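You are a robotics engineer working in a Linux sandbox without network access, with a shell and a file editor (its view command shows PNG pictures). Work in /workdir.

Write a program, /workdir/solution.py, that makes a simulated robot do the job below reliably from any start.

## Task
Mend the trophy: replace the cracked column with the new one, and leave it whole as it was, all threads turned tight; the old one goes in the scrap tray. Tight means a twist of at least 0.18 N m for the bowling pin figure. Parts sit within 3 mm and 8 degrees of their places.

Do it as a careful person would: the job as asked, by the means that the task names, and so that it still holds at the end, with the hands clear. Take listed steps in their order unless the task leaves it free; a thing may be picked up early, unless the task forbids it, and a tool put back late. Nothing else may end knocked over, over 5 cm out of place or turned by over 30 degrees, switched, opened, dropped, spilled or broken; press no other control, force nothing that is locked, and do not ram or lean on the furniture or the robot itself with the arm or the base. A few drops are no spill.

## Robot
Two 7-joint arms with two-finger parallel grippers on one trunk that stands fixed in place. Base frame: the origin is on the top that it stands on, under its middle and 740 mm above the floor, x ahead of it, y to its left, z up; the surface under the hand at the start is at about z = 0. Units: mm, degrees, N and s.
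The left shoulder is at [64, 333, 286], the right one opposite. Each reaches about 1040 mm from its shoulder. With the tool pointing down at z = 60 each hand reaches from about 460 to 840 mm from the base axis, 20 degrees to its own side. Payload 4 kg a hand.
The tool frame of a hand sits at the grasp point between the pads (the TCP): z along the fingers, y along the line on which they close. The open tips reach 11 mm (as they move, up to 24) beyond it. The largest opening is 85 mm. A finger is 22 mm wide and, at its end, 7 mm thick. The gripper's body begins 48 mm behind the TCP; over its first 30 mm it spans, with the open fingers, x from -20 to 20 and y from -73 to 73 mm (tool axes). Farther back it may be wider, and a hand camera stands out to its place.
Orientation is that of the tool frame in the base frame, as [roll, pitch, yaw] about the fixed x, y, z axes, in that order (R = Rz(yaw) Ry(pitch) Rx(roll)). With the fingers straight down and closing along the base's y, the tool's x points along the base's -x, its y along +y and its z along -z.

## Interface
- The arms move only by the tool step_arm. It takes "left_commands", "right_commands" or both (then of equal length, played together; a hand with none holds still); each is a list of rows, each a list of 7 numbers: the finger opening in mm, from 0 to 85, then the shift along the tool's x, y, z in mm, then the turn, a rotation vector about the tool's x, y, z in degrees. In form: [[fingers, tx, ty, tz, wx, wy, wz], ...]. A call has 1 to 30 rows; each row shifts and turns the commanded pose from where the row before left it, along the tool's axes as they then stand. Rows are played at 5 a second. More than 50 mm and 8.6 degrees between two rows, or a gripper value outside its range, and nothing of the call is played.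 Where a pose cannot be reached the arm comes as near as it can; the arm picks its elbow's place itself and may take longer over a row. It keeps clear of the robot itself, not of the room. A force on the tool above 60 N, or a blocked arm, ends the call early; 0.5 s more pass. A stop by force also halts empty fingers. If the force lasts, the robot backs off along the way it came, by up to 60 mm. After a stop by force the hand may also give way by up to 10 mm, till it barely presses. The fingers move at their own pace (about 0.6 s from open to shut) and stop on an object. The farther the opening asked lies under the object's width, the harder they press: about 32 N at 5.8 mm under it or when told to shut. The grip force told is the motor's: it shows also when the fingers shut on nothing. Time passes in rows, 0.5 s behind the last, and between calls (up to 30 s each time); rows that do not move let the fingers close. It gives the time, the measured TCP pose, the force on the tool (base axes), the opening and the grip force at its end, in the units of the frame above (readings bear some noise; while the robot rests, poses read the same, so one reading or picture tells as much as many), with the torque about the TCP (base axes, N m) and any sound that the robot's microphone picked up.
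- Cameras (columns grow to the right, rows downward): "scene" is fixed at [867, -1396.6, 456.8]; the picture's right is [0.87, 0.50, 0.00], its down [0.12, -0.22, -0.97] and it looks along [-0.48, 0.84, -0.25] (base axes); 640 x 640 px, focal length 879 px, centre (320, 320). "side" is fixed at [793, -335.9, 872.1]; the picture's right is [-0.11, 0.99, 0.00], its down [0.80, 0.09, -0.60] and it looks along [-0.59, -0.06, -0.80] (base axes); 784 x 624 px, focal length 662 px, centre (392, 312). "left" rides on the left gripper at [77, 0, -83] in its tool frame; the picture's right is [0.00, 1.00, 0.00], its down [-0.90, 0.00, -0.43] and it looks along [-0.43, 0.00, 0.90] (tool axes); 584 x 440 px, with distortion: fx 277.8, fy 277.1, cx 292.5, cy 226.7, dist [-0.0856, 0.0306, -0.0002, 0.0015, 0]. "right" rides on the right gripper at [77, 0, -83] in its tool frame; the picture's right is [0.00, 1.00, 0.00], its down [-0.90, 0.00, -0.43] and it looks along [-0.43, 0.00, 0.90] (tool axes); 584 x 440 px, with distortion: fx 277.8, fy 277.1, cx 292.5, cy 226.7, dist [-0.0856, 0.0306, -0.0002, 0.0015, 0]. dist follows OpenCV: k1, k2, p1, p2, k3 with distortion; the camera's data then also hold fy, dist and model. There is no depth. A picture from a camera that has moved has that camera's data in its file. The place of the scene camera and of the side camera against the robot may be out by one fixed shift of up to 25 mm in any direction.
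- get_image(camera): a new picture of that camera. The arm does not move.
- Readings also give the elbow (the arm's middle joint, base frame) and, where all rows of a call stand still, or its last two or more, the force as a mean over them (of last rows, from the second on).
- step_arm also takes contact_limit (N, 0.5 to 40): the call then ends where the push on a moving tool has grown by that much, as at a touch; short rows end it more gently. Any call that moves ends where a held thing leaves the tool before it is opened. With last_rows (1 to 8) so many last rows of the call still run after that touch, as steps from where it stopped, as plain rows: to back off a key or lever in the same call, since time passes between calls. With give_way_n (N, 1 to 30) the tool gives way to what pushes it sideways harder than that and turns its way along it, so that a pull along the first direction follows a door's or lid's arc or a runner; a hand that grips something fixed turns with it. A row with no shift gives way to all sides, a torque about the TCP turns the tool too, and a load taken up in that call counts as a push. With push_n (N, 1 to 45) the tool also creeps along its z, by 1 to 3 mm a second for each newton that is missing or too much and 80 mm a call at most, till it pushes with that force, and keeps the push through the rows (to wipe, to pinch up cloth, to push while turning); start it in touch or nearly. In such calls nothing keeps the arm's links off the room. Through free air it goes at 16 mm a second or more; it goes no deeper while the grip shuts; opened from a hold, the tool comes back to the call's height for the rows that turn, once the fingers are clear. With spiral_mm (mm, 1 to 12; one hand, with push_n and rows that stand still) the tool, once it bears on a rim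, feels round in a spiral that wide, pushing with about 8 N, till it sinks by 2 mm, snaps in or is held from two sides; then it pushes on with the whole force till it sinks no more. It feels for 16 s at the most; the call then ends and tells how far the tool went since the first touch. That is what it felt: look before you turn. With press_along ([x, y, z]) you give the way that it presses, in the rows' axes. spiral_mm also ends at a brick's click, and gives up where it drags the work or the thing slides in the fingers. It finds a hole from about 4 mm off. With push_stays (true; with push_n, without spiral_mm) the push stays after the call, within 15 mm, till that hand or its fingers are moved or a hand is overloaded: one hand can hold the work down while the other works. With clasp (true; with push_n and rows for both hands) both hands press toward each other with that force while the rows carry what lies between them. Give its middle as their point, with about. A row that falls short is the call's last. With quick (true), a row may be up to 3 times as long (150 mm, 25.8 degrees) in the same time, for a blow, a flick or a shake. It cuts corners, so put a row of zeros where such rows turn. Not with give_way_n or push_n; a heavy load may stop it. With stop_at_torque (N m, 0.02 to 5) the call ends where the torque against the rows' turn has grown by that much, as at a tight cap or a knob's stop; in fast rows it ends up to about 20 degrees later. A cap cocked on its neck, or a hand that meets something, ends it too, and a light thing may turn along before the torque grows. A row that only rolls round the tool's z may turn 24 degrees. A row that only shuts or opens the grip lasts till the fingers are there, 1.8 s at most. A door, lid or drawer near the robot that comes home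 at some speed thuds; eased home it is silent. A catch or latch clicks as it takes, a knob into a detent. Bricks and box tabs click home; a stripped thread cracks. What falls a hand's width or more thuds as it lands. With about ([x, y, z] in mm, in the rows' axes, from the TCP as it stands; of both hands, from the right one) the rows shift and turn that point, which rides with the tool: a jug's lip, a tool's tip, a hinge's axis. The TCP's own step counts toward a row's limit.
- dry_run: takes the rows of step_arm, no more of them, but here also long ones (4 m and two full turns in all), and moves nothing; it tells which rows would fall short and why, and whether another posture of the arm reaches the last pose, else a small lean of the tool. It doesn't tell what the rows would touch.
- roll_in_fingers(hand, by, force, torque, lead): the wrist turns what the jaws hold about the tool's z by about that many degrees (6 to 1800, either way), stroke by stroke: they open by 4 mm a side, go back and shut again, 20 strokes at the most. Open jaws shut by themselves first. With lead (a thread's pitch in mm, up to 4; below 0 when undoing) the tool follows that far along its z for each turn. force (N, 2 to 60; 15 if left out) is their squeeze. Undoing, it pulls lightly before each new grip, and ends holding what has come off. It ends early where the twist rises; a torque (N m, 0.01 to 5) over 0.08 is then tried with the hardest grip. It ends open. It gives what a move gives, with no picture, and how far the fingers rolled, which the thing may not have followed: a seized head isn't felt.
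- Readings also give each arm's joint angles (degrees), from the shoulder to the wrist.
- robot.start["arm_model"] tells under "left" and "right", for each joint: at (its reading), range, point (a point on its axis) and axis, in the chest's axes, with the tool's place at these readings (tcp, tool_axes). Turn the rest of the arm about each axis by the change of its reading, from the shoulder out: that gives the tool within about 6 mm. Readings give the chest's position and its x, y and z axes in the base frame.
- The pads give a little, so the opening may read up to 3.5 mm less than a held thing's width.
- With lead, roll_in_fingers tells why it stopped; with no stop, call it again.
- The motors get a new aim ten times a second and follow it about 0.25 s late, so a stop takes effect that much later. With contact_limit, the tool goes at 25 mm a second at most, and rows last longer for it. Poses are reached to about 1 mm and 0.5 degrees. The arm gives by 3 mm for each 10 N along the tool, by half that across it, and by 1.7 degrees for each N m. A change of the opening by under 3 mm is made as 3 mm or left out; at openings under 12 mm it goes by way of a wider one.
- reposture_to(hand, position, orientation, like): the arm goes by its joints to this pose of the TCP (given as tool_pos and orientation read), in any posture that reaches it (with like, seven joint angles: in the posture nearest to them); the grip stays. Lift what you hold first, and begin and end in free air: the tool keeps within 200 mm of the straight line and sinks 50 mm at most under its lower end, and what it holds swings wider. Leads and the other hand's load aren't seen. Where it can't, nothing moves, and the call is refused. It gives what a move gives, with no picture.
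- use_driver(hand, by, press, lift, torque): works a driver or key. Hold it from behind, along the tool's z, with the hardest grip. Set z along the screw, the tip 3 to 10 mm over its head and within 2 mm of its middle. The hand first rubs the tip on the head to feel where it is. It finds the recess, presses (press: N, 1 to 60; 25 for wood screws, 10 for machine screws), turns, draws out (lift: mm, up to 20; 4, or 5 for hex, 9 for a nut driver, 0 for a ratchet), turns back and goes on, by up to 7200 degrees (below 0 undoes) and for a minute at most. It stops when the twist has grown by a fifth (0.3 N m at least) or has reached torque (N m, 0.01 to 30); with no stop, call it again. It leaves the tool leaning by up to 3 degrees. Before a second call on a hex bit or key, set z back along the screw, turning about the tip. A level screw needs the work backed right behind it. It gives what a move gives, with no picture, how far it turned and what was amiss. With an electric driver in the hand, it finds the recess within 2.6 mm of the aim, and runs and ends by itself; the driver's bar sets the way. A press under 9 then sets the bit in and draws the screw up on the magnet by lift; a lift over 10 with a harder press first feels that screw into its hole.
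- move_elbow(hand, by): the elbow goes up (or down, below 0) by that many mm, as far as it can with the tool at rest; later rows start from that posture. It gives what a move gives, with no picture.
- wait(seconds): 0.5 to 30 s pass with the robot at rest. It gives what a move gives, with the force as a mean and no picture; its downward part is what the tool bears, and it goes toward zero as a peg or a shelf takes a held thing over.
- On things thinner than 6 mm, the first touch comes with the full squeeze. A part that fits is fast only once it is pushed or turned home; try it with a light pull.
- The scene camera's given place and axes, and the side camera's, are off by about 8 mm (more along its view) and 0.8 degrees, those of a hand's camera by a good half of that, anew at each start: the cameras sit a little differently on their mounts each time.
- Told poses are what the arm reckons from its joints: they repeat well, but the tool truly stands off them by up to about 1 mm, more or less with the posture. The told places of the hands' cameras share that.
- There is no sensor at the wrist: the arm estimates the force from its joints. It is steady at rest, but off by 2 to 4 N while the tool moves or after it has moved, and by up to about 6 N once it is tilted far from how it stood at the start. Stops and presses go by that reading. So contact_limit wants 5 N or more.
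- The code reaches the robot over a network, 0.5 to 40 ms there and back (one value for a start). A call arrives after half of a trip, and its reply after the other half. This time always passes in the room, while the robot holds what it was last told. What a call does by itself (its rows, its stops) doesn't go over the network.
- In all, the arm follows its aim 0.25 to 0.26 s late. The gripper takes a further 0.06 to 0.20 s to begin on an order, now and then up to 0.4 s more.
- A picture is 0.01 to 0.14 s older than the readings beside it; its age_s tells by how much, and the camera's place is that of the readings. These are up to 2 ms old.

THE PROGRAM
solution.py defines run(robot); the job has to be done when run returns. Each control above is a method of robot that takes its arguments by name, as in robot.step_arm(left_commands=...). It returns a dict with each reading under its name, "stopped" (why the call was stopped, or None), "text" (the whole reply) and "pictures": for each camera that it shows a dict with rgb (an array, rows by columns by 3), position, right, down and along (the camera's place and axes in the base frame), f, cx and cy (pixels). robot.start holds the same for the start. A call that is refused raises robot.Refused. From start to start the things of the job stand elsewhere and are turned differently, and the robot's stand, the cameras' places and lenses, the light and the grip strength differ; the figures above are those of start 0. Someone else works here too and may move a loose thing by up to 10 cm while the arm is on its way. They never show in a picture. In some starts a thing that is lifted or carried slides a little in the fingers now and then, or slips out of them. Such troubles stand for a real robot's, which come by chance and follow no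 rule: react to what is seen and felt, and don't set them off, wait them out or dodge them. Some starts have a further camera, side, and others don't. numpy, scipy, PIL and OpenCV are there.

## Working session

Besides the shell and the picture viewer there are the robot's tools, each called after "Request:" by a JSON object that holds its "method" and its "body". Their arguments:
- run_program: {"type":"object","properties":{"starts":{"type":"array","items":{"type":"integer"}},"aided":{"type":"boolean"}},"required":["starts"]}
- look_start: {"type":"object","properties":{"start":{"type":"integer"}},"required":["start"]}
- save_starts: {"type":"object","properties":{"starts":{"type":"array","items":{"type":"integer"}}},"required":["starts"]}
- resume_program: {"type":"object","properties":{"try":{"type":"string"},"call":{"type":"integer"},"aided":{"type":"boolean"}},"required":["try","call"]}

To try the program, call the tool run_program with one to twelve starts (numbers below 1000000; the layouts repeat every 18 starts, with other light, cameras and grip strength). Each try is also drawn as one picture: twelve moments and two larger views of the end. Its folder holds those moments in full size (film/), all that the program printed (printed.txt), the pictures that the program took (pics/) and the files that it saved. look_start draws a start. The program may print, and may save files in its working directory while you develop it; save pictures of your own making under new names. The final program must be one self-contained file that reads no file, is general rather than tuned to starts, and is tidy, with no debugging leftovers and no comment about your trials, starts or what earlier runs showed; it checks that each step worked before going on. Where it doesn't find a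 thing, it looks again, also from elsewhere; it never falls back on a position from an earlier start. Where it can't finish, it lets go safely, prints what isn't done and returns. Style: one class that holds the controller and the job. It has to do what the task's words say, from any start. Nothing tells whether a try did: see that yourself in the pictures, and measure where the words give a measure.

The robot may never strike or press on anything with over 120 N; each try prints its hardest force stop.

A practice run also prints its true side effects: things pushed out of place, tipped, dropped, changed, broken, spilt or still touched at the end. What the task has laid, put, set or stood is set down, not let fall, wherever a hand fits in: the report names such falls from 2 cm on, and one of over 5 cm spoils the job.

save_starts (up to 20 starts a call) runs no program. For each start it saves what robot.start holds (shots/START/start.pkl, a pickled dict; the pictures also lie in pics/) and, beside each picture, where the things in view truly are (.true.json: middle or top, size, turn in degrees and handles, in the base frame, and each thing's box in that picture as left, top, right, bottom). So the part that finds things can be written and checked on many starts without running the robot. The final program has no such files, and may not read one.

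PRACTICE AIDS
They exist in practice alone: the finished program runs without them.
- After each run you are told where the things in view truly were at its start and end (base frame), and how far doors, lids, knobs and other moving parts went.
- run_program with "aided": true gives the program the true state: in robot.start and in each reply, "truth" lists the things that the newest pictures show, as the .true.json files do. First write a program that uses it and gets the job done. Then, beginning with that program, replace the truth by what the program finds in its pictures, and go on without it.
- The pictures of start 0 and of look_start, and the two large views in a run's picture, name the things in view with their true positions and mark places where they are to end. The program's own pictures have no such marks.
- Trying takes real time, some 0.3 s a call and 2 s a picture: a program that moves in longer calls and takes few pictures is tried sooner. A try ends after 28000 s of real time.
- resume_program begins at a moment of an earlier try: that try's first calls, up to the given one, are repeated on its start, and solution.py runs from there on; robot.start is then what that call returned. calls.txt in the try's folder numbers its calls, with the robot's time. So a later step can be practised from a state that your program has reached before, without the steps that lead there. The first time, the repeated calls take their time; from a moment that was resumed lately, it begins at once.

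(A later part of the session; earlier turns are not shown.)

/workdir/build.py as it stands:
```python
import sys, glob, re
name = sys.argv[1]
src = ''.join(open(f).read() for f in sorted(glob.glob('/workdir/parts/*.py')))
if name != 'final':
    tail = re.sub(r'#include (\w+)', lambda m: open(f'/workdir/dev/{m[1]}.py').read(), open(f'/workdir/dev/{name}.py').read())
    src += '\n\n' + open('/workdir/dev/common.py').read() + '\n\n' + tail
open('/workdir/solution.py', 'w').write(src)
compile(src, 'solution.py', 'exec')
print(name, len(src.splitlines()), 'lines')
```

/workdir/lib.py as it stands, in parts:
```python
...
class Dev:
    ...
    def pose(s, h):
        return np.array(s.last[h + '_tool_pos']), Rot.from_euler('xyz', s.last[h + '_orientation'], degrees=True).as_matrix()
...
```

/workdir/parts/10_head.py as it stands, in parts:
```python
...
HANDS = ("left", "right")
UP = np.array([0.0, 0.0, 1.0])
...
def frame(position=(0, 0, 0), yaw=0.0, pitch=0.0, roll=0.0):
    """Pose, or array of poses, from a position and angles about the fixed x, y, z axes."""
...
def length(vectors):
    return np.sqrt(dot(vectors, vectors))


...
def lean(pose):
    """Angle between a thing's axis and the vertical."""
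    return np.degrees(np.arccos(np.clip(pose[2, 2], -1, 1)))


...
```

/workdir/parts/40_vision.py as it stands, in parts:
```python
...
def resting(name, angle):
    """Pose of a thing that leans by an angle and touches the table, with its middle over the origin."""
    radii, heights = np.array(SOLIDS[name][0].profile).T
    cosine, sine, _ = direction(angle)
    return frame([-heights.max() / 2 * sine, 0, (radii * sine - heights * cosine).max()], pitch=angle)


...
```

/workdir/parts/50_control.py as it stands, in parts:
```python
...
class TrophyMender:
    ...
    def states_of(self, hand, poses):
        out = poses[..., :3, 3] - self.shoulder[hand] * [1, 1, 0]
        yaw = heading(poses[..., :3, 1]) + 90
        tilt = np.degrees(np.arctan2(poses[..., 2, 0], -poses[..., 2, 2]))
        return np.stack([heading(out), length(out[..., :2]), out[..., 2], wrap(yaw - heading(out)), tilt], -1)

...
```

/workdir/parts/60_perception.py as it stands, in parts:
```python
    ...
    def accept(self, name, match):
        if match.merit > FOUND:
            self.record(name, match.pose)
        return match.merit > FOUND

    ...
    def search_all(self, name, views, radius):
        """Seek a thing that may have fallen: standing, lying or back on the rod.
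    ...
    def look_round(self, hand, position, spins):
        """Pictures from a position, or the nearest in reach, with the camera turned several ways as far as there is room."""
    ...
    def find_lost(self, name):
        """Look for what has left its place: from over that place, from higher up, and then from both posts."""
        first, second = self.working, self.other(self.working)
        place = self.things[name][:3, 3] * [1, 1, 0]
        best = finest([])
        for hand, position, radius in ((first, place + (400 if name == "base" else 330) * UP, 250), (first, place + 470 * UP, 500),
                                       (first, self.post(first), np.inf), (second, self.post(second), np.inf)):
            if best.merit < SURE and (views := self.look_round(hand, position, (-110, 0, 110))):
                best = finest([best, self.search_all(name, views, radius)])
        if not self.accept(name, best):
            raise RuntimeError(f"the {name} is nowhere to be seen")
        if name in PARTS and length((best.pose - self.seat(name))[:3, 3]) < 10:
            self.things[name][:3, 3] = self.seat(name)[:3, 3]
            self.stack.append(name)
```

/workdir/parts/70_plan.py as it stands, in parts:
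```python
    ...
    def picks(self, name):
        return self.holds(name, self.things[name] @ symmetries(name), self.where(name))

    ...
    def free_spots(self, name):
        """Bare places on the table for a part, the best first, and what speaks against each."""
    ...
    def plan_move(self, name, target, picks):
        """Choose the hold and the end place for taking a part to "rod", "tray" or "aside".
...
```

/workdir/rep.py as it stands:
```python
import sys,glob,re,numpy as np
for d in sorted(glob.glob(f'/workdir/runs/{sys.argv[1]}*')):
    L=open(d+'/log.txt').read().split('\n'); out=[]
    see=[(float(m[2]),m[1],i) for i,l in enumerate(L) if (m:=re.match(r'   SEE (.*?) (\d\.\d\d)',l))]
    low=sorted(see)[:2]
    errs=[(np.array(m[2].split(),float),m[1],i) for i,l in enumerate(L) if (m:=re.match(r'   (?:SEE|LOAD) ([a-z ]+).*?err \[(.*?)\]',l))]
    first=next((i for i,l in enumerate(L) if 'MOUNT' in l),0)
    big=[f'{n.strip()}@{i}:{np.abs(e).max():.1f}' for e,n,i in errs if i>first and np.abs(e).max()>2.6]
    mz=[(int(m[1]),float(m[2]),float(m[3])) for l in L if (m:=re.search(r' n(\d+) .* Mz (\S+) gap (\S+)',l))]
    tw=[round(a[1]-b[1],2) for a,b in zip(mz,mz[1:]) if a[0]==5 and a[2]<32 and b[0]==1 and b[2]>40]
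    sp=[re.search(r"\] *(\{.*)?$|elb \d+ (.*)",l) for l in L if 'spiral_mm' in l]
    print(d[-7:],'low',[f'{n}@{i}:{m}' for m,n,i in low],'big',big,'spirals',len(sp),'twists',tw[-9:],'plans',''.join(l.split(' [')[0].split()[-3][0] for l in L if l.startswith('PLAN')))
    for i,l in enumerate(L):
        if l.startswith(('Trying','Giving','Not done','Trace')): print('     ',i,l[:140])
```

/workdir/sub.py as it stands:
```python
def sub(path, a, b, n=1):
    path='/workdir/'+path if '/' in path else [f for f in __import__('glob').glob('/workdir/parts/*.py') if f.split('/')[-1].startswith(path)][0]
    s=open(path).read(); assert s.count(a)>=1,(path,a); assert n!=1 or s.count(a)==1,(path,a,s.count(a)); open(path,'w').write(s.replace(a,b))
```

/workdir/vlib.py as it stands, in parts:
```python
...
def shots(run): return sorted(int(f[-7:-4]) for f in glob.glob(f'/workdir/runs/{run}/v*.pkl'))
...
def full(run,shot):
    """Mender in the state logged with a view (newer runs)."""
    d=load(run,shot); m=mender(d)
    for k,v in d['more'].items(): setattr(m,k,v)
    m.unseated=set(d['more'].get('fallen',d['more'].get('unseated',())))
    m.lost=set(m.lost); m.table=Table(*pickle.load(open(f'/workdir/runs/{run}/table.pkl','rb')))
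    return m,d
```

```bash
cd /workdir && python3 - <<'E'
from sub import sub
sub('60', '''            self.stack.append(name)
''', '''            self.stack.append(name)
        elif name in self.unseated and length((best.pose[:3, 3] - place)[:2]) > 80:
            self.look_closer(name)

    def look_closer(self, name):
        """See from right above how a fallen part rests."""
        place = self.things[name][:3, 3] * [1, 1, 0]
        hand = min(HANDS, key=lambda hand: abs(length(self.shoulder[hand] - place) - 550))
        if views := self.look_round(hand, place + 280 * UP, (-110, 0, 110)):
            self.accept(name, self.search_all(name, views, 50))
''')
E
python3 build.py watch && cat off.py && cat > t20.py <<'E'
from vlib import *
import sys
rng=np.random.default_rng(int(sys.argv[1]))
runs=sorted(os.path.basename(r) for r in glob.glob('/workdir/runs/020*'))
for run in runs[int(sys.argv[1])::2]:
    # a state with riser set aside
    for s in shots(run)[10:]:
        m,d=full(run,s)
        if 'figure' not in m.stack and not m.load and not m.lost: break
    m.stack=[p for p in m.stack if p!='riser']
    spots,_=m.free_spots('riser'); 
    for lean0 in (121,180):
        near=spots[length(spots-m.things['base'][:3,3])<300]
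        p=near[rng.integers(len(near))]
        m.things['riser']=frame(p,rng.uniform(0,360))@resting('riser',lean0)
        out=[]; t=time.time()
        try:
            for k in range(5):
                if lean(m.things['riser'])<5: break
                plan=m.plan_move('riser','aside',m.picks('riser'))
                L=lean(plan.place)
                out.append((plan.hand[0],round(float(m.states_of(plan.hand,m.things['riser']@plan.grasp)[4])),round(float(m.states_of(plan.hand,plan.place@plan.grasp)[4])),round(L)))
                m.things['riser']=plan.place if L>45 else frame(plan.place[:3,3]*[1,1,0])
        except RuntimeError as e: out.append(str(e))
        print(run[-2:],lean0,p[:2],out,round(time.time()-t),flush=True)
E
(OMP_NUM_THREADS=1 timeout 550 python3 t20.py 0 > /tmp/a0 2>&1 & OMP_NUM_THREADS=1 timeout 550 python3 t20.py 1 > /tmp/a1 2>&1; wait); cat /tmp/a0 /tmp/a1
```

```text
watch 1575 lines
"""Offline access to the program with a pickled state."""
import sys, pickle, json, glob, time, numpy as np
np.set_printoptions(precision=1, suppress=True, linewidth=180)
exec(''.join(open(f).read() for f in sorted(glob.glob('/workdir/parts/*.py'))))
class R:
    class Refused(Exception): pass
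def state(run, shot):
    r=R(); r.start=pickle.load(open(f'/workdir/runs/{run}/start.pkl','rb')); d=pickle.load(open(f'/workdir/runs/{run}/v{shot:03d}.pkl','rb'))
    r.start={**r.start,**d['read']}; m=TrophyMender(r)
    m.things,m.stack,m.load,m.opening=d['things'],d['stack'],d['load'],d['opening']
    return m,d
def stand(m):
    yaw = heading(m.things['leaflet'][:3, 0])
    T = frame([-50, -230, 0], 90) if yaw > 0 else frame([280, 170, 0], -90) if m.things['base'][1, 3] > 50 else frame([325, -325, 0], -45)
    m.wall = (-T[:3, 1], -T[:3, 1] @ T[:3, 3] - 390)
59 121 [ -60. -240.] ['no hand can hold the riser (aside)'] 0
59 180 [ -60. -120.] [('r', -30, 60, 90), ('r', 10, -40, 40)] 2
61 121 [240. 400.] [('l', -51, 30, 40)] 4
61 180 [300. 340.] [('r', 40, -50, 90), ('l', 10, -40, 40)] 3
63 121 [280. 160.] [('r', 11, -20, 90), ('l', 10, -40, 40)] 3
63 180 [120.  80.] [('l', -30, 60, 90), ('l', 10, -40, 40)] 3
65 121 [  40. -220.] ['no hand can hold the riser (aside)'] 0
65 180 [ -80. -160.] [('r', -50, 40, 90), ('l', 0, -50, 40)] 2
67 121 [220. 440.] ['no hand can hold the riser (aside)'] 0
67 180 [320. 400.] [('r', 40, -50, 90), ('l', -50, 40, 0)] 2
69 121 [ 260. -500.] [('r', -11, 20, 90), ('r', -50, 40, 0)] 2
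69 180 [ 260. -460.] [('r', -50, 40, 90), ('r', -50, 40, 0)] 2
60 121 [ 180. -260.] [('l', -31, 50, 40)] 2
60 180 [  80. -200.] [('l', 10, -49, 121), ('r', -51, 30, 40)] 5
62 121 [280. 400.] [('l', -51, 30, 40)] 2
62 180 [-60. 300.] [('l', -50, 40, 90), ('l', 10, -40, 40)] 3
64 121 [ 100. -100.] [('l', 1, -30, 90), ('r', -50, 40, 0)] 1
64 180 [200. 100.] [('r', -40, 50, 90), ('r', 20, -30, 40)] 3
66 121 [ 240. -540.] ['no hand can hold the riser (aside)'] 0
66 180 [ 140. -540.] [('r', -50, 40, 90), ('r', -50, 40, 0)] 2
68 121 [ 320. -600.] [('r', -51, 30, 40)] 2
68 180 [ 220. -180.] [('l', 30, -29, 121), ('l', 31, -50, 40)] 5
70 121 [180. 480.] [('l', -51, 30, 40)] 3
70 180 [180. 320.] [('l', -50, 40, 90), ('l', 10, -40, 40)] 3
```

```bash
cd /workdir && cat > t21.py <<'E'
from vlib import *
for run,p in (('020_start66',[240,-540,0]),('020_start67',[220,440,0])):
    for s in shots(run)[10:]:
        m,d=full(run,s)
        if 'figure' not in m.stack and not m.load and not m.lost: break
    m.stack=[p for p in m.stack if p!='riser']
    print({k:v[:2,3].round() for k,v in m.things.items()}, m.wall)
    out=[]
    for yaw in range(0,360,30):
        m.things['riser']=frame(p,yaw)@resting('riser',121)
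        try: out.append([(h.hand[0],round(float(m.states_of(h.hand,m.things['riser']@h.grasp)[4])),round(h.merit)) for h in m.picks('riser')])
        except RuntimeError: out.append(None)
        print(yaw,out[-1])
E
OMP_NUM_THREADS=1 timeout 300 python3 t21.py
```

```text
{'base': array([ 227., -371.]), 'tray': array([179.,  40.]), 'leaflet': array([-122., -323.]), 'figure': array([ 220., -660.]), 'riser': array([ 227., -371.]), 'tier': array([ 227., -371.]), 'cracked column': array([ 227., -371.]), 'new column': array([ 128., -248.])} (array([1., 0., 0.], dtype=float32), np.float64(-385.0))
0 [('r', -51, 23), ('r', -41, 19), ('r', -31, 15), ('r', -21, 11), ('r', -11, 8)]
30 [('r', -51, 22), ('r', -41, 18), ('r', -31, 14), ('r', -21, 11), ('r', -19, 6), ('r', -29, 0), ('r', -11, -5), ('r', -39, -8), ('r', -49, -13)]
60 [('l', 51, 7), ('r', -9, 2), ('r', -51, 0), ('r', -21, -1), ('r', -41, -3), ('l', -51, -4), ('r', -31, -6), ('r', -29, -10)]
90 [('l', 31, 4)]
120 [('r', -9, 17), ('r', -19, 15), ('r', -29, 2), ('r', -39, -11)]
150 [('r', -9, 17), ('r', -19, 15), ('r', -29, 12), ('r', -39, 10), ('r', -49, 7)]
180 [('r', -19, 14), ('r', -9, 13), ('r', -29, 11), ('r', -39, 9), ('r', -49, 6)]
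210 [('r', -19, 13), ('r', -29, 11), ('r', -39, 8), ('r', -21, 6), ('r', -49, 6), ('r', -31, 5), ('r', -51, 3), ('r', -41, 2), ('r', -9, 1), ('r', -11, -15)]
240 [('r', -19, 1), ('r', -31, -7), ('r', -11, -7), ('r', -29, -9), ('r', -39, -9), ('r', -49, -16), ('l', -49, -19), ('l', 49, -34)]
270 None
300 [('r', -21, 12), ('r', -11, 8), ('r', -31, 7), ('r', -41, 0)]
330 [('r', -51, 23), ('r', -41, 20), ('r', -31, 16), ('r', -21, 12), ('r', -11, 8)]
{'base': array([207., 180.]), 'tray': array([162., -44.]), 'leaflet': array([446., 217.]), 'figure': array([320., 480.]), 'riser': array([207., 180.]), 'tier': array([207., 180.]), 'cracked column': array([207., 180.]), 'new column': array([ -0., 133.])} (array([-1., -0.,  0.], dtype=float32), np.float64(-685.0000008742278))
0 [('l', -31, -5)]
30 None
60 [('l', -21, 4)]
90 [('l', -51, 13), ('l', -41, 9), ('l', -31, 2), ('l', -21, 0), ('r', 19, -6), ('r', 29, -10)]
120 [('l', -51, 22), ('l', -41, 18), ('l', -39, 7), ('l', -49, 5), ('l', -31, 5), ('r', -29, 5), ('r', -39, 4), ('r', -49, 1), ('r', -19, 1), ('r', 29, -11), ('r', 39, -14), ('r', 19, -14), ('r', 49, -18)]
150 [('l', -19, 0)]
180 [('l', -29, -7)]
210 None
240 [('l', -19, 5)]
270 [('r', 21, 22), ('r', 31, 21), ('l', -19, 3), ('l', -39, -1), ('l', -29, -1), ('l', -49, -3)]
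300 [('r', 51, 28), ('r', 41, 26), ('r', 31, 22), ('l', -51, 21), ('l', -41, 18), ('r', -51, 17), ('r', 21, 16), ('r', -41, 14), ('r', -31, 8), ('l', -39, 8), ('l', -49, 5), ('r', -21, 1), ('l', -29, -2)]
330 [('l', -21, -2)]
```

```bash
cd /workdir && python3 build.py watch
```

```text
watch 1575 lines
```

Request:
{"method": "run_program", "body": {"starts": [71,72,73,74,75,76,77,78,79,80,81,82], "aided": true}}

```text
start 71: the program ran to its end; ended at 752 s after 448 calls; force stops 0; side effects: none; picture: runs/022_start71/film.png
truly, at the start (base frame, mm): trophy base middle [151.0, 142.0, 86.0], turned -65.0 degrees; column ring middle [151.0, 142.0, 38.0], turned -65.0 degrees; column middle [239.0, 3.0, 38.0], turned -124.0 degrees; marble tier middle [151.0, 142.0, 125.0], turned -65.0 degrees; trophy riser middle [151.0, 142.0, 147.0], turned -65.0 degrees; bowling pin figure middle [151.0, 142.0, 207.0], turned -65.0 degrees; cracked column middle [151.0, 142.0, 79.0], turned -65.0 degrees; scrap tray top [169.0, -138.0, 4.0], turned -69.0 degrees; trophy leaflet middle [467.0, 252.0, 133.0], turned -85.0 degrees; scrap tray middle [169.0, -138.0, 18.0], turned -69.0 degrees
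truly, at the end (base frame, mm): trophy base middle [152.0, 141.0, 86.0], turned -65.0 degrees; column ring middle [152.0, 141.0, 38.0], turned -65.0 degrees; column middle [152.0, 141.0, 79.0], turned -103.0 degrees; marble tier middle [152.0, 142.0, 125.0], turned -63.0 degrees; trophy riser middle [152.0, 142.0, 147.0], turned -63.0 degrees; bowling pin figure middle [152.0, 141.0, 207.0], turned 179.0 degrees; cracked column middle [169.0, -138.0, 42.0], turned -69.0 degrees; scrap tray top [169.0, -138.0, 4.0], turned -69.0 degrees; scrap tray middle [169.0, -138.0, 18.0], turned -69.0 degrees

start 72: the program ran to its end; ended at 704 s after 385 calls; force stops 0; side effects: none; picture: runs/022_start72/film.png
truly, at the start (base frame, mm): trophy base middle [203.0, -285.0, 86.0], turned -81.0 degrees; column ring middle [203.0, -285.0, 38.0], turned -81.0 degrees; column middle [398.0, -311.0, 38.0], turned -107.0 degrees; marble tier middle [203.0, -285.0, 125.0], turned -81.0 degrees; trophy riser middle [203.0, -285.0, 147.0], turned -81.0 degrees; bowling pin figure middle [203.0, -285.0, 207.0], turned -81.0 degrees; cracked column middle [203.0, -285.0, 79.0], turned -81.0 degrees; scrap tray top [467.0, -580.0, 4.0], turned -45.0 degrees; trophy leaflet middle [434.0, -50.0, 133.0], turned -35.0 degrees; scrap tray middle [467.0, -580.0, 18.0], turned -45.0 degrees
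truly, at the end (base frame, mm): trophy base middle [204.0, -285.0, 86.0], turned -83.0 degrees; column ring middle [204.0, -284.0, 38.0], turned -83.0 degrees; column middle [205.0, -284.0, 79.0], turned -103.0 degrees; marble tier middle [205.0, -285.0, 125.0], turned -83.0 degrees; trophy riser middle [205.0, -285.0, 147.0], turned -83.0 degrees; bowling pin figure middle [204.0, -285.0, 207.0], turned -120.0 degrees; cracked column middle [468.0, -580.0, 42.0], turned -135.0 degrees; scrap tray top [467.0, -580.0, 4.0], turned -45.0 degrees

start 73: the program ran to its end; ended at 829 s after 425 calls; force stops 0; side effects: none; picture: runs/022_start73/film.png
truly, at the start (base frame, mm): trophy base middle [199.0, -241.0, 86.0], turned -59.0 degrees; column ring middle [199.0, -241.0, 38.0], turned -59.0 degrees; column middle [293.0, -404.0, 38.0], turned 107.0 degrees; marble tier middle [199.0, -241.0, 125.0], turned -59.0 degrees; trophy riser middle [199.0, -241.0, 147.0], turned -59.0 degrees; bowling pin figure middle [199.0, -241.0, 207.0], turned -59.0 degrees; cracked column middle [199.0, -241.0, 79.0], turned -59.0 degrees; scrap tray top [396.0, -509.0, 4.0], turned -45.0 degrees; trophy leaflet middle [430.0, -141.0, 133.0], turned -37.0 degrees; scrap tray middle [396.0, -509.0, 18.0], turned -45.0 degrees
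truly, at the end (base frame, mm): trophy base middle [196.0, -239.0, 86.0], turned -61.0 degrees; column ring middle [196.0, -238.0, 38.0], turned -60.0 degrees; column middle [196.0, -239.0, 79.0], turned 134.0 degrees; marble tier middle [196.0, -239.0, 125.0], turned -61.0 degrees; trophy riser middle [196.0, -239.0, 147.0], turned -62.0 degrees; bowling pin figure middle [196.0, -239.0, 207.0], turned -53.0 degrees; cracked column middle [397.0, -509.0, 42.0], turned -119.0 degrees; scrap tray top [396.0, -509.0, 4.0], turned -45.0 degrees; trophy leaflet middle [430.0, -141.0, 133.0], turned -37.0 degrees
Trying again: the left hand finds no free way.
Trying again: the new column has been moved.

start 74: the program ran to its end; ended at 705 s after 400 calls; force stops 0; side effects: none; picture: runs/022_start74/film.png
truly, at the start (base frame, mm): trophy base middle [269.0, -378.0, 86.0], turned -69.0 degrees; column ring middle [269.0, -378.0, 38.0], turned -69.0 degrees; column middle [192.0, -273.0, 38.0], turned 84.0 degrees; marble tier middle [269.0, -378.0, 125.0], turned -69.0 degrees; trophy riser middle [269.0, -378.0, 147.0], turned -69.0 degrees; bowling pin figure middle [269.0, -378.0, 207.0], turned -69.0 degrees; cracked column middle [269.0, -378.0, 79.0], turned -69.0 degrees; scrap tray top [415.0, -508.0, 4.0], turned -44.0 degrees; trophy leaflet middle [357.0, -131.0, 133.0], turned -53.0 degrees; scrap tray middle [415.0, -508.0, 18.0], turned -44.0 degrees
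truly, at the end (base frame, mm): trophy base middle [271.0, -380.0, 86.0], turned -70.0 degrees; column ring middle [271.0, -380.0, 38.0], turned -70.0 degrees; column middle [271.0, -380.0, 79.0], turned 102.0 degrees; marble tier middle [271.0, -380.0, 125.0], turned -71.0 degrees; trophy riser middle [272.0, -380.0, 147.0], turned -71.0 degrees; bowling pin figure middle [271.0, -380.0, 207.0], turned 2.0 degrees; cracked column middle [416.0, -509.0, 42.0], turned -89.0 degrees; scrap tray top [415.0, -508.0, 4.0], turned -44.0 degrees; trophy leaflet middle [357.0, -131.0, 133.0], turned -53.0 degrees; scrap tray middle [415.0, -508.0, 18.0], turned -44.0 degrees

start 75: the program ran to its end; ended at 754 s after 413 calls; force stops 0; side effects: none; picture: runs/022_start75/film.png
truly, at the start (base frame, mm): trophy base middle [163.0, -233.0, 86.0], turned -70.0 degrees; column ring middle [163.0, -233.0, 38.0], turned -70.0 degrees; column middle [254.0, -390.0, 38.0], turned -173.0 degrees; marble tier middle [163.0, -233.0, 125.0], turned -70.0 degrees; trophy riser middle [163.0, -233.0, 147.0], turned -70.0 degrees; bowling pin figure middle [163.0, -233.0, 207.0], turned -70.0 degrees; cracked column middle [163.0, -233.0, 79.0], turned -70.0 degrees; scrap tray top [396.0, -509.0, 4.0], turned -45.0 degrees; trophy leaflet middle [345.0, -13.0, 133.0], turned -28.0 degrees; scrap tray middle [396.0, -509.0, 18.0], turned -45.0 degrees
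truly, at the end (base frame, mm): trophy base middle [165.0, -230.0, 86.0], turned -73.0 degrees; column ring middle [165.0, -230.0, 38.0], turned -73.0 degrees; column middle [165.0, -229.0, 79.0], turned -153.0 degrees; marble tier middle [165.0, -229.0, 125.0], turned -73.0 degrees; trophy riser middle [165.0, -230.0, 147.0], turned -73.0 degrees; bowling pin figure middle [165.0, -230.0, 207.0], turned -84.0 degrees; cracked column middle [397.0, -510.0, 42.0], turned -154.0 degrees; scrap tray top [396.0, -509.0, 4.0], turned -45.0 degrees; trophy leaflet middle [345.0, -13.0, 133.0], turned -28.0 degrees
Trying again: the left hand fell short of its aim.

start 76: the program ran to its end; ended at 736 s after 408 calls; force stops 0; side effects: none; picture: runs/022_start76/film.png
truly, at the start (base frame, mm): trophy base middle [198.0, -332.0, 86.0], turned 102.0 degrees; column ring middle [198.0, -332.0, 38.0], turned 102.0 degrees; column middle [28.0, -108.0, 38.0], turned 168.0 degrees; marble tier middle [198.0, -332.0, 125.0], turned 102.0 degrees; trophy riser middle [198.0, -332.0, 147.0], turned 102.0 degrees; bowling pin figure middle [198.0, -332.0, 207.0], turned 102.0 degrees; cracked column middle [198.0, -332.0, 79.0], turned 102.0 degrees; scrap tray top [130.0, 90.0, 4.0], turned 90.0 degrees
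truly, at the end (base frame, mm): trophy base middle [198.0, -331.0, 86.0], turned 101.0 degrees; column ring middle [198.0, -331.0, 38.0], turned 101.0 degrees; column middle [197.0, -331.0, 79.0], turned -121.0 degrees; marble tier middle [198.0, -331.0, 125.0], turned 99.0 degrees; trophy riser middle [199.0, -331.0, 147.0], turned 97.0 degrees; bowling pin figure middle [198.0, -331.0, 207.0], turned 159.0 degrees; cracked column middle [129.0, 92.0, 42.0], turned -180.0 degrees; scrap tray top [130.0, 90.0, 4.0], turned 90.0 degrees; scrap tray middle [130.0, 90.0, 18.0], turned 90.0 degrees

start 77: the program ran to its end; ended at 794 s after 426 calls; force stops 0; side effects: none; picture: runs/022_start77/film.png
truly, at the start (base frame, mm): trophy base middle [185.0, -232.0, 86.0], turned -2.0 degrees; column ring middle [185.0, -232.0, 38.0], turned -2.0 degrees; column middle [378.0, -344.0, 38.0], turned -81.0 degrees; marble tier middle [185.0, -232.0, 125.0], turned -2.0 degrees; trophy riser middle [185.0, -232.0, 147.0], turned -2.0 degrees; bowling pin figure middle [185.0, -232.0, 207.0], turned -2.0 degrees; cracked column middle [185.0, -232.0, 79.0], turned -2.0 degrees; scrap tray top [467.0, -580.0, 4.0], turned -45.0 degrees; trophy leaflet middle [382.0, -126.0, 133.0], turned -43.0 degrees; scrap tray middle [467.0, -580.0, 18.0], turned -45.0 degrees
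truly, at the end (base frame, mm): trophy base middle [186.0, -229.0, 86.0], turned -5.0 degrees; column ring middle [186.0, -229.0, 38.0], turned -5.0 degrees; column middle [187.0, -229.0, 79.0], turned 37.0 degrees; marble tier middle [185.0, -229.0, 125.0], turned -5.0 degrees; trophy riser middle [187.0, -229.0, 147.0], turned -5.0 degrees; bowling pin figure middle [186.0, -229.0, 207.0], turned -73.0 degrees; cracked column middle [467.0, -580.0, 42.0], turned -76.0 degrees; scrap tray top [467.0, -580.0, 4.0], turned -45.0 degrees; trophy leaflet middle [382.0, -126.0, 133.0], turned -43.0 degrees
Trying again: the new column has been moved.

start 78: the program ran to its end; ended at 692 s after 369 calls; force stops 0; side effects: none; picture: runs/022_start78/film.png
truly, at the start (base frame, mm): trophy base middle [194.0, -59.0, 86.0], turned 175.0 degrees; column ring middle [194.0, -59.0, 38.0], turned 175.0 degrees; column middle [155.0, -179.0, 38.0], turned 67.0 degrees; marble tier middle [194.0, -59.0, 125.0], turned 175.0 degrees; trophy riser middle [194.0, -59.0, 147.0], turned 175.0 degrees; bowling pin figure middle [194.0, -59.0, 207.0], turned 175.0 degrees; cracked column middle [194.0, -59.0, 79.0], turned 175.0 degrees; scrap tray top [130.0, 190.0, 4.0], turned 90.0 degrees
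truly, at the end (base frame, mm): trophy base middle [194.0, -59.0, 86.0], turned 175.0 degrees; column ring middle [194.0, -59.0, 38.0], turned 175.0 degrees; column middle [194.0, -60.0, 79.0], turned 61.0 degrees; marble tier middle [195.0, -60.0, 125.0], turned 175.0 degrees; trophy riser middle [194.0, -60.0, 147.0], turned 175.0 degrees; bowling pin figure middle [194.0, -59.0, 207.0], turned -155.0 degrees; cracked column middle [131.0, 188.0, 42.0], turned -149.0 degrees; scrap tray top [130.0, 190.0, 4.0], turned 90.0 degrees

start 79: the program ran to its end; ended at 739 s after 388 calls; force stops 0; side effects: none; picture: runs/022_start79/film.png
truly, at the start (base frame, mm): trophy base middle [179.0, 210.0, 86.0], turned -148.0 degrees; column ring middle [179.0, 210.0, 38.0], turned -148.0 degrees; column middle [29.0, 96.0, 38.0], turned -3.0 degrees; marble tier middle [179.0, 210.0, 125.0], turned -148.0 degrees; trophy riser middle [179.0, 210.0, 147.0], turned -148.0 degrees; bowling pin figure middle [179.0, 210.0, 207.0], turned -148.0 degrees; cracked column middle [179.0, 210.0, 79.0], turned -148.0 degrees; scrap tray top [120.0, -190.0, 4.0], turned -90.0 degrees; trophy leaflet middle [499.0, 185.0, 133.0], turned -106.0 degrees; scrap tray middle [120.0, -190.0, 18.0], turned -90.0 degrees
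truly, at the end (base frame, mm): trophy base middle [184.0, 210.0, 86.0], turned -149.0 degrees; column ring middle [184.0, 210.0, 38.0], turned -149.0 degrees; column middle [184.0, 210.0, 79.0], turned -45.0 degrees; marble tier middle [184.0, 211.0, 125.0], turned -148.0 degrees; trophy riser middle [184.0, 211.0, 147.0], turned -149.0 degrees; bowling pin figure middle [184.0, 210.0, 207.0], turned -111.0 degrees; cracked column middle [122.0, -191.0, 42.0], turned -134.0 degrees; scrap tray top [120.0, -190.0, 4.0], turned -90.0 degrees; trophy leaflet middle [499.0, 185.0, 133.0], turned -106.0 degrees

start 80: the program ran to its end; ended at 636 s after 357 calls; force stops 0; side effects: none; picture: runs/022_start80/film.png
truly, at the start (base frame, mm): trophy base middle [186.0, 169.0, 86.0], turned -104.0 degrees; column ring middle [186.0, 169.0, 38.0], turned -104.0 degrees; column middle [25.0, 163.0, 38.0], turned -174.0 degrees; marble tier middle [186.0, 169.0, 125.0], turned -104.0 degrees; trophy riser middle [186.0, 169.0, 147.0], turned -104.0 degrees; bowling pin figure middle [186.0, 169.0, 207.0], turned -104.0 degrees; cracked column middle [186.0, 169.0, 79.0], turned -104.0 degrees; scrap tray top [70.0, -190.0, 4.0], turned -90.0 degrees; trophy leaflet middle [415.0, 282.0, 133.0], turned -99.0 degrees
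truly, at the end (base frame, mm): trophy base middle [187.0, 169.0, 86.0], turned -104.0 degrees; column ring middle [187.0, 169.0, 38.0], turned -104.0 degrees; column middle [187.0, 169.0, 79.0], turned 173.0 degrees; marble tier middle [188.0, 169.0, 125.0], turned -104.0 degrees; trophy riser middle [188.0, 168.0, 147.0], turned -105.0 degrees; bowling pin figure middle [187.0, 169.0, 207.0], turned -98.0 degrees; cracked column middle [73.0, -190.0, 42.0], turned -31.0 degrees; scrap tray top [70.0, -190.0, 4.0], turned -90.0 degrees; trophy leaflet middle [415.0, 282.0, 133.0], turned -99.0 degrees

start 81: the program ran to its end; ended at 657 s after 371 calls; force stops 0; side effects: none; picture: runs/022_start81/film.png
truly, at the start (base frame, mm): trophy base middle [124.0, 194.0, 86.0], turned -80.0 degrees; column ring middle [124.0, 194.0, 38.0], turned -80.0 degrees; column middle [145.0, -6.0, 38.0], turned 46.0 degrees; marble tier middle [124.0, 194.0, 125.0], turned -80.0 degrees; trophy riser middle [124.0, 194.0, 147.0], turned -80.0 degrees; bowling pin figure middle [124.0, 194.0, 207.0], turned -80.0 degrees; cracked column middle [124.0, 194.0, 79.0], turned -80.0 degrees; scrap tray top [120.0, -140.0, 4.0], turned -90.0 degrees; trophy leaflet middle [427.0, 268.0, 133.0], turned -79.0 degrees; scrap tray middle [120.0, -140.0, 18.0], turned -90.0 degrees
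truly, at the end (base frame, mm): trophy base middle [122.0, 191.0, 86.0], turned -81.0 degrees; column ring middle [121.0, 191.0, 38.0], turned -82.0 degrees; column middle [121.0, 191.0, 79.0], turned 48.0 degrees; marble tier middle [121.0, 190.0, 125.0], turned -82.0 degrees; trophy riser middle [121.0, 191.0, 147.0], turned -82.0 degrees; bowling pin figure middle [122.0, 191.0, 207.0], turned -33.0 degrees; cracked column middle [120.0, -141.0, 42.0], turned -75.0 degrees; scrap tray top [120.0, -140.0, 4.0], turned -90.0 degrees; trophy leaflet middle [427.0, 268.0, 133.0], turned -79.0 degrees

start 82: the program ran to its end; ended at 668 s after 395 calls; force stops 0; side effects: none; picture: runs/022_start82/film.png
truly, at the start (base frame, mm): trophy base middle [235.0, -156.0, 86.0], turned -87.0 degrees; column ring middle [235.0, -156.0, 38.0], turned -87.0 degrees; column middle [295.0, -409.0, 38.0], turned -94.0 degrees; marble tier middle [235.0, -156.0, 125.0], turned -87.0 degrees; trophy riser middle [235.0, -156.0, 147.0], turned -87.0 degrees; bowling pin figure middle [235.0, -156.0, 207.0], turned -87.0 degrees; cracked column middle [235.0, -156.0, 79.0], turned -87.0 degrees; scrap tray top [396.0, -509.0, 4.0], turned -45.0 degrees; trophy leaflet middle [451.0, -48.0, 133.0], turned -48.0 degrees; scrap tray middle [396.0, -509.0, 18.0], turned -45.0 degrees
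truly, at the end (base frame, mm): trophy base middle [234.0, -156.0, 86.0], turned -88.0 degrees; column ring middle [234.0, -156.0, 38.0], turned -88.0 degrees; column middle [234.0, -156.0, 79.0], turned -94.0 degrees; marble tier middle [235.0, -156.0, 125.0], turned -87.0 degrees; trophy riser middle [234.0, -156.0, 147.0], turned -88.0 degrees; bowling pin figure middle [234.0, -156.0, 207.0], turned -50.0 degrees; cracked column middle [397.0, -510.0, 42.0], turned -165.0 degrees; scrap tray top [396.0, -509.0, 4.0], turned -45.0 degrees; trophy leaflet middle [451.0, -48.0, 133.0], turned -48.0 degrees; scrap tray middle [396.0, -509.0, 18.0], turned -45.0 degrees
```

```bash
cd /workdir && python3 rep.py 022 && cat strokes.py drift.py
```

```text
start71 low ['base@298:0.8', 'base@307:0.92'] big ['base@296:4.6', 'base@297:4.5', 'base@298:3.8'] spirals 1 twists [0.1, 0.21, 0.22, 0.22, 0.19, 0.24, 0.22, 0.28, 0.23] plans llllllrr
start72 low ['base@143:0.88', 'base@184:0.89'] big ['base@141:2.9', 'base@143:4.0'] spirals 2 twists [0.03, 0.01, 0.06, 0.04, 0.28, 0.27] plans rllrrllr
start73 low ['base@27:0.79', 'cracked column@276:0.79'] big ['base@185:4.0', 'base@186:4.3'] spirals 1 twists [0.03, 0.08, 0.05, 0.16, 0.28, 0.3] plans rlllrrrllr
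      215 Trying again: the left hand finds no free way.
      286 Trying again: the new column has been moved.
start74 low ['base@259:0.95', 'cracked column@230:0.99'] big [] spirals 0 twists [0.0, -0.01, 0.02, 0.04, 0.17, 0.1, 0.32, 0.31] plans rrrrrrrr
      197 Trying again: the tier has slipped out of the right hand.
start75 low ['base@306:0.86', 'base@189:0.92'] big [] spirals 1 twists [0.05, 0.06, -0.08, 0.07, 0.26, 0.27, 0.2, 0.22, 0.34] plans rllrrllr
      316 Trying again: the left hand fell short of its aim.
start76 low ['cracked column@246:0.9', 'base@206:0.91'] big ['base@258:4.5', 'base@259:4.0', 'base@291:3.0'] spirals 1 twists [0.01, 0.17, 0.08, 0.2, 0.27, 0.47] plans rrrrlrrr
start77 low ['base@171:0.72', 'base@170:0.77'] big ['base@170:8.3', 'base@171:8.6', 'base@172:6.5'] spirals 1 twists [0.02, 0.05, 0.04, 0.17, 0.35, 0.25] plans rrlrrrlllr
      238 Trying again: the new column has been moved.
      284 Trying again: the tier has slipped out of the left hand.
start78 low ['base@30:0.68', 'base@29:0.72'] big [] spirals 0 twists [0.05, 0.04, 0.18, 0.33, 0.5] plans llllllll
start79 low ['new column@17:0.82', 'base@25:0.88'] big ['figure@127:3.0'] spirals 1 twists [0.06, 0.06, 0.2, 0.28, 0.49] plans llllrrrr
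start80 low ['base@282:0.95', 'base@265:0.97'] big [] spirals 1 twists [0.02, 0.04, 0.17, 0.2, 0.38] plans llllllll
start81 low ['cracked column@212:0.81', 'base@26:0.82'] big [] spirals 1 twists [0.0, 0.04, 0.1, 0.15, 0.18, 0.35, 0.3] plans llllllll
start82 low ['base@29:0.9', 'base@28:0.95'] big ['base@198:4.8', 'base@199:4.2', 'base@200:3.6'] spirals 1 twists [0.0, -0.14, 0.18, 0.05, 0.15, 0.3, 0.38] plans lllrrrrl
"""per stroke: turn asked, figure turned, base turned, Mz held-open, Fz held-open, dz"""
import sys,glob,pickle,numpy as np,re
wrap=lambda a:(a+180)%360-180
def table(run):
    V=[]
    for f in sorted(glob.glob(run+'/v*.pkl')):
        d=pickle.load(open(f,'rb')); t={x['name']:x for x in d['truth'] or []}
        if 'trophy base' in t and 'bowling pin figure' in t: V.append((d['call'],t['bowling pin figure']['yaw'],t['trophy base']['yaw'],*t['trophy base']['centre'][:2]))
    C=[]
    for l in open(run+'/log.txt'):
        m=re.match(r'  #(\d+) step_a . n(\d+) .*?t\d+/\d+ \[(.*?)\] st \[(.*?)\] F \[(.*?)\] Mz (\S+) gap (\S+) (\S+)',l)
        if m: C.append((int(m[1]),int(m[2]),np.array(m[3].split(),float),float(m[4].split()[0]),np.array(m[5].split(),float),float(m[6]),float(m[7])))
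    out=[]
    for a,b,c in zip(C,C[1:],C[2:]):
        if 24<a[6]<28 and 24<b[6]<28 and a[1]==1 and abs(b[3]-a[3])>8 and abs(b[2]-a[2]).max()<6:
            v0=[v for v in V if v[0]<b[0]][-1]; v1=([v for v in V if v[0]>b[0]] or [v0])[0]; turn=b[3]-a[3]
            out.append(dict(call=b[0],turn=turn,lag=wrap(turn-(v1[1]-v0[1])),base=wrap(v1[2]-v0[2]),Mz=b[5]-c[5],Fz=b[4][2]-c[4][2],z0=a[2][2],dz=b[2][2]-a[2][2],off=(a[2][:2]-v0[3:]),opened=c[6]>40))
    return out
if __name__=='__main__':
  for run in sorted(sum((glob.glob(f'runs/{p}*') for p in sys.argv[2:]),[])):
    print(run[-11:],' | '.join(f"{s['turn']:.0f} lag{s['lag']:.0f} b{s['base']:.0f} M{s['Mz']:.2f} F{s['Fz']:.0f} z{s['z0']:.0f}{s['dz']:+.1f}" for s in table(run)[:int(sys.argv[1])]))
"""base drift per run, with the Mz / Fz at the ends of the long strokes"""
import sys,glob,pickle,numpy as np,re
for run in sorted(sum((glob.glob(f'runs/{p}*') for p in sys.argv[1:]),[])):
    P=[]
    for f in sorted(glob.glob(run+'/v*.pkl')):
        d=pickle.load(open(f,'rb')); t=[x for x in d['truth'] or [] if x['name']=='trophy base' and 'centre' in x]
        if t: P.append((d['call'],*t[0]['centre'][:2],t[0]['yaw']))
    if not P: continue
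    P=np.array(P); D=np.diff(P,axis=0); D[:,3]=(D[:,3]+180)%360-180
    L=open(run+'/log.txt').read()
    g=np.median([float(m[1]) for m in re.finditer(r'gap 2[56]\.\d (\S+)',L)] or [0])
    print(run[-11:],'grip',g,'total',(P[-1]-P[0])[1:].round(),'jumps',[(int(P[i+1,0]),*D[i,1:].astype(int).tolist()) for i in range(len(D)) if abs(D[i,1:]).max()>=2])
```

```bash
cd /workdir && sed -n 160,182p runs/022_start77/log.txt | cut -c1-200; echo ------; sed -n 196,232p runs/022_start73/log.txt | cut -c1-330; echo -----; sed -n 304,330p runs/022_start75/log.txt | cut -c1-300
```

```text
  #133 get_im r n0  v028
   SEE riser 1.48 err [ 0.5 -0.3  0. ] yaw -0.0 tilt 0.0/0
PLAN tier aside left 0 spot [  20. -160.    0.]
  #135 step_a r n14  t276/570 [ 321.1 -780.1  399.8] st [ 0.1 -0.1] F [-0.4  0.1 -0.3] Mz 0.03 gap 58.1 0.1 elb 69 
  #137 step_a l n19  t280/573 [ 185.4 -231.1  329.9] st [-110.1   -0.1] F [2.4 3.1 2.1] Mz 0.04 gap 85.0 0.1 elb 104 
  #138 move_e l n0 by=42.50075989874449 t282/574 [ 185.3 -231.2  330. ] st [-110.    -0.1] F [1.1 0.5 0.4] Mz 0.1 gap 85.0 0.0 elb 40 
  #139 get_im l n0  v029
  #141 step_a l n15  t285/577 [ 185.5 -231.   330.2] st [-0.1 -0.1] F [ 0.2  1.3 -0.1] Mz 0.1 gap 85.0 0.0 elb 3 
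  #142 get_im l n0  v030
  #144 step_a l n15  t289/580 [ 185.4 -231.   329.6] st [110.  -0.] F [-0.7  0.7 -0.1] Mz -0.03 gap 85.0 0.1 elb 40 
  #145 get_im l n0  v031
   SEE base 0.77 err [ 0.2 -8.3  0. ] yaw -0.4 tilt 0.0/0
   SEE base 0.72 err [8.6 2.4 0. ] yaw -0.5 tilt 0.0/0
   SEE base 0.82 err [-3.7  6.5  0. ] yaw 0.0 tilt 0.0/0
  #147 step_a r n14  t300/601 [-199.  -779.7  400.5] st [-0.3  0.3] F [ 0.9 -0.2 -0.2] Mz 0.08 gap 58.1 0.1 elb 92 
  #148 move_e r n0 by=31.27811652526293 t302/602 [-198.7 -779.9  400.6] st [-0.2  0.4] F [ 0.8 -0.3 -0.3] Mz 0.07 gap 58.1 0.0 elb 93 
  #150 step_a l n4  t303/603 [ 186.  -231.6  200.4] st [109.8  -0.1] F [-0.6  1.4  0.7] Mz 0.09 gap 85.0 0.0 elb 51 
  #151 get_im l n0  v032
  #153 step_a l n15  t307/606 [ 186.2 -231.3  200.7] st [-0.2 -0.1] F [-0.1  1.4  0.3] Mz 0.04 gap 85.0 0.1 elb 12 
  #154 get_im l n0  v033
  #156 step_a l n20  t312/610 [ 186.2 -232.   200.9] st [-109.8    0.1] F [0.  1.2 0.4] Mz 0.05 gap 85.0 0.1 elb 73 
  #157 get_im l n0  v034
   SEE base 0.97 err [ 1.1 -0.2  0. ] yaw -0.2 tilt 0.0/0
------
   SEE base 1.08 err [ 1.4 -1.1  0. ] yaw 0.0 tilt 0.0/0
   MOUNT left [ 1.8 -2.8 -3.2 -0.4  0.2  0.1] err [ 1.3 -1.1  0. ] yaw 0.0 tilt 0.0/0
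  #163 step_a l n1  t388/876 [ 200.  -241.5  200.2] st [110.2  -0.1] F [ 0.5 -0.3  1.1] Mz 0.01 gap 58.5 0.1 elb 68 
  #165 step_a l n15  t392/878 [ 200.5 -241.5  226.9] st [3.4 0. ] F [-0.2  1.3 -1.3] Mz -0.01 gap 58.5 0.0 elb 7 
  #166 get_im l n0  v036
   SEE base 1.06 err [ 1.2 -1.3  0. ] yaw 0.0 tilt 0.0/0
   tier err [ 0.2 -0.3 -0. ] yaw 0.4 tilt 0.0/0
  #167 step_a l n3 contact_limit=8 t396/882 [ 199.6 -241.8  158.5] st [ 3.4 -0.1] F [0.6 0.7 2.7] Mz 0.1 gap 58.5 0.0 elb 12 
  #168 get_im l n0  v037
   SEE base 0.99 err [ 1.  -0.7  0. ] yaw -0.0 tilt 0.0/0
   tier err [ 0.   0.3 -0. ] yaw 0.4 tilt 0.0/0
  #169 step_a l n1  t398/886 [ 199.7 -241.8  158.9] st [3.4 0. ] F [0.6 0.6 2.7] Mz 0.11 gap 38.9 29.9 elb 12 
  #170 step_a l n6 contact_limit=10 t400/889 [ 199.6 -241.9  165.9] st [3.4 0. ] F [ 0.3  0.4 -2.4] Mz -0.08 gap 38.9 30.2 elb 12 
  #171 step_a l n3 contact_limit=12 t403/892 [ 199.7 -241.9  226.5] st [3.4 0. ] F [-0.1 -0.1 -2.5] Mz -0.19 gap 38.9 30.0 elb 9 
  #172 dry_ru l n26  left hand would fall short: row 25, 26 (row 25: the arm would meet the other arm; short by 25.0 mm and 7.0 degrees; no clear posture reaches the last pose from here; it does with the tool turned by [-4.0, -14.0, 0.0] degrees about the base axes)
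  #173 dry_ru l n16  left hand would fall short: row 16 (row 16: the arm would meet the other arm; short by 12.0 mm and 1.0 degrees; no clear posture reaches the last pose from here; it does with the tool turned by [-4.0, -14.0, 0.0] degrees about the base axes)
  #174 dry_ru l n20  left hand would fall short: row 18, 19, 20 (row 18: the arm would meet the other arm; short by 7.0 mm and 1.0 degrees; no clear posture reaches the last pose from here; it does with the tool turned by [-4.0, -14.0, 0.0] degrees about the base axes)
  #175 dry_ru l n16  left hand would fall short: row 15, 16 (row 15: the arm would meet the other arm; short by 12.0 mm and 2.0 degrees; no clear posture reaches the last pose from here; it does with the tool turned by [-4.0, -14.0, 0.0] degrees about the base axes)
  #176 dry_ru l n17  left hand would fall short: row 17 (row 17: the arm would meet the other arm; short by 12.0 mm and 4.0 degrees; no clear posture reaches the last pose from here; it does with the tool turned by [-4.0, -14.0, 0.0] degrees about the base axes)
  #177 dry_ru l n15  left hand would fall short: row 14, 15 (row 14: the arm would meet the other arm; short by 6.0 mm and 1.0 degrees; no clear posture reaches the last pose from here; it does with the tool turned by [-4.0, -14.0, 0.0] degrees about the base axes)
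Trying again: the left hand finds no free way.
  #178 step_a l n3 contact_limit=10 t406/898 [ 199.6 -241.   287.5] st [3.4 0. ] F [-0.8  0.1  0. ] Mz -0.08 gap 38.9 29.9 elb 7 
PLAN riser aside left 0 spot [ 100. -120.    0.]
  #180 step_a l n11  t410/902 [  99.7 -120.4   90.5] st [-20.1  -0. ] F [1.3 0.3 0.7] Mz 0.02 gap 38.9 29.9 elb 13 
  #181 get_im l n0  v038
   LOAD riser [ 0.7  0.4 -0.  -0.4 -0.  -0. ] err [ 0.4 -0.9 -0.6] yaw 0.0 tilt 0.6/0
  #182 step_a l n1  t410/904 [ 100.1 -120.6   90.4] st [-20.1  -0.5] F [ 1.9 -0.9 -0.8] Mz -0.01 gap 38.9 29.6 elb 13 
  #183 step_a l n3 contact_limit=8 t413/907 [  99.4 -121.4   29.3] st [-20.   -0.4] F [ 2.3 -1.   1.2] Mz 0.02 gap 38.9 30.2 elb 10 
  #184 step_a l n14 contact_limit=6 t415/909 [  99.7 -121.6   26.1] st [-20.   -0.4] F [ 0.5 -0.8  1.6] Mz -0.16 gap 38.9 30.0 elb 11 {'stopped': "stopped in row 6 (left hand): the force on the tool changed by as much as was asked; the commanded pose now lies on the row's line, as far along as the tool got", 'stopped in row 6 (l
  #185 step_a l n1  t416/909 [  99.7 -121.6   26.1] st [-20.   -0.4] F [ 0.4 -0.8  1.4] Mz -0.16 gap 58.1 0.1 elb 11 
  #186 step_a l n3  t417/910 [  99.4 -120.4   91.6] st [-20.   -0.4] F [-0.3  1.3  0.3] Mz -0.08 gap 58.1 0.1 elb 13 
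  #187 get_im l n0  v039
   SEE riser 1.44 err [ 1.  -0.7  0. ] yaw 0.0 tilt 0.0/0
PLAN tier aside left 0 spot [ 340. -300.    0.]
  #188 step_a l n1  t419/913 [  99.5 -120.5   91.1] st [-20.   -0.4] F [-0.3  1.5  0.1] Mz -0.08 gap 74.0 0.1 elb 12 
  #190 step_a l n7  t421/914 [ 201.2 -240.   223.1] st [18.2 -0.2] F [-0.9 -0.1 -1.9] Mz -0.26 gap 74.0 0.0 elb 16 
  #191 get_im l n0  v040
-----
  #260 get_im l n0  v056
   LOAD riser [-0.4  0.7 -0.8  0.2 -0.2 -0. ] err [ 0.  -0.1 -0.2] yaw -0.0 tilt 0.4/0
  #261 get_im l n0  v057
   SEE base 0.86 err [ 0.7 -0.1  0. ] yaw 0.4 tilt 0.0/0
   tier err [ 0.7 -0.1  0. ] yaw 0.5 tilt 0.0/0
  #262 step_a l n1  t483/784 [ 165.8 -231.8  227.7] st [69.9 -0.1] F [-1.5 -0.6 -0.4] Mz 0.02 gap 40.0 30.7 elb 46 
  #263 step_a l n1 contact_limit=8 t484/787 [ 165.6 -231.9  203.4] st [70.  -0.1] F [ 0.  -0.9  2.1] Mz -0.01 gap 40.0 30.9 elb 47 
  #264 step_a l n8 contact_limit=6 t486/789 [ 165.2 -232.4  195.1] st [70.  -0.1] F [-1.3  0.2  0.4] Mz 0.11 gap 40.0 30.8 elb 52 
  #265 step_a l n1 contact_limit=8 t487/791 [ 165.1 -232.2  186.6] st [69.5 -0.1] F [-2.2  0.3  1. ] Mz 0.11 gap 40.0 30.9 elb 52 
  #266 step_a l n8 contact_limit=6 t490/794 [ 164.8 -232.6  180.4] st [69.5 -0.2] F [-2.9  0.4  3.9] Mz 0.15 gap 40.0 30.3 elb 51 
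  #267 step_a l n2 push_n=8 spiral_mm=3 press_along=[0.0017686604902355987, -0.005488704088747272, 0.999983372845517] t508/850 [ 163.7 -229.4  159.2] st [70.9  0.4] F [ 0.7 -8.5  5.7] Mz 0.08 gap 40.0 30.8 elb 50 {'the left tool went since the first touch': [-1.5, 2.9, 0.1]}
  #268 step_a l n1  t510/854 [ 164.1 -230.9  158.7] st [71.   0.4] F [-0.8 -0.4 -0.6] Mz -0.12 gap 58.1 0.1 elb 51 
  #269 step_a l n3  t511/855 [ 162.  -225.   221.6] st [70.1  0. ] F [-0.1  0.5 -1.3] Mz -0.25 gap 58.1 0.0 elb 45 
Trying again: the left hand fell short of its aim.
  #270 step_a l n3 contact_limit=10 t514/857 [ 162.1 -225.   281.5] st [70.1  0. ] F [-1.  -1.1 -0.4] Mz -0.12 gap 58.1 0.0 elb 40 
PLAN figure rod right 0 rod [ 164.7 -232.1  167. ]
  #272 step_a l n10  t517/859 [127.6  79.1 400.3] st [-0.1  0.2] F [ 1.4 -0.2 -0.4] Mz 0.0 gap 58.1 0.0 elb 22 
  #273 step_a r n1  t518/860 [ 318.2 -781.7  399.1] st [ 0.  -0.1] F [-0.9  0.  -0.3] Mz 0.07 gap 45.5 0.1 elb 45 
  #275 step_a r n17  t522/863 [ 420.9 -280.6  141.6] st [6.8 0. ] F [-0.1  0.8 -0.1] Mz 0.22 gap 45.5 0.1 elb 4 
  #276 get_im r n0  v058
   SEE figure 1.32 err [ 0.3  0.5 -0. ] yaw 0.0 tilt 0.0/0
  #277 step_a r n4 contact_limit=8 t527/866 [ 421.8 -280.6   51.7] st [6.7 0. ] F [-1.  -0.5 -0.6] Mz 0.31 gap 45.5 0.1 elb 4 
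  #278 get_im r n0  v059
   SEE figure 1.48 err [0.2 0.7 0. ] yaw -0.0 tilt 0.0/0
  #279 step_a r n1  t528/868 [ 421.8 -280.4   51.7] st [7.2 0. ] F [-1.5 -0.2  0.4] Mz 0.27 gap 25.9 30.6 elb 6 
  #280 step_a r n5 contact_limit=10 t530/869 [ 421.8 -280.9   59.4] st [7.2 0. ] F [-1.5 -0.2 -0.2] Mz 0.01 gap 25.9 30.8 elb 5 
  #281 step_a r n4 contact_limit=12 t534/872 [ 421.6 -280.5  141.9] st [7.2 0. ] F [-1.7 -1.1 -0.8] Mz -0.04 gap 25.9 30.4 elb 5 
```

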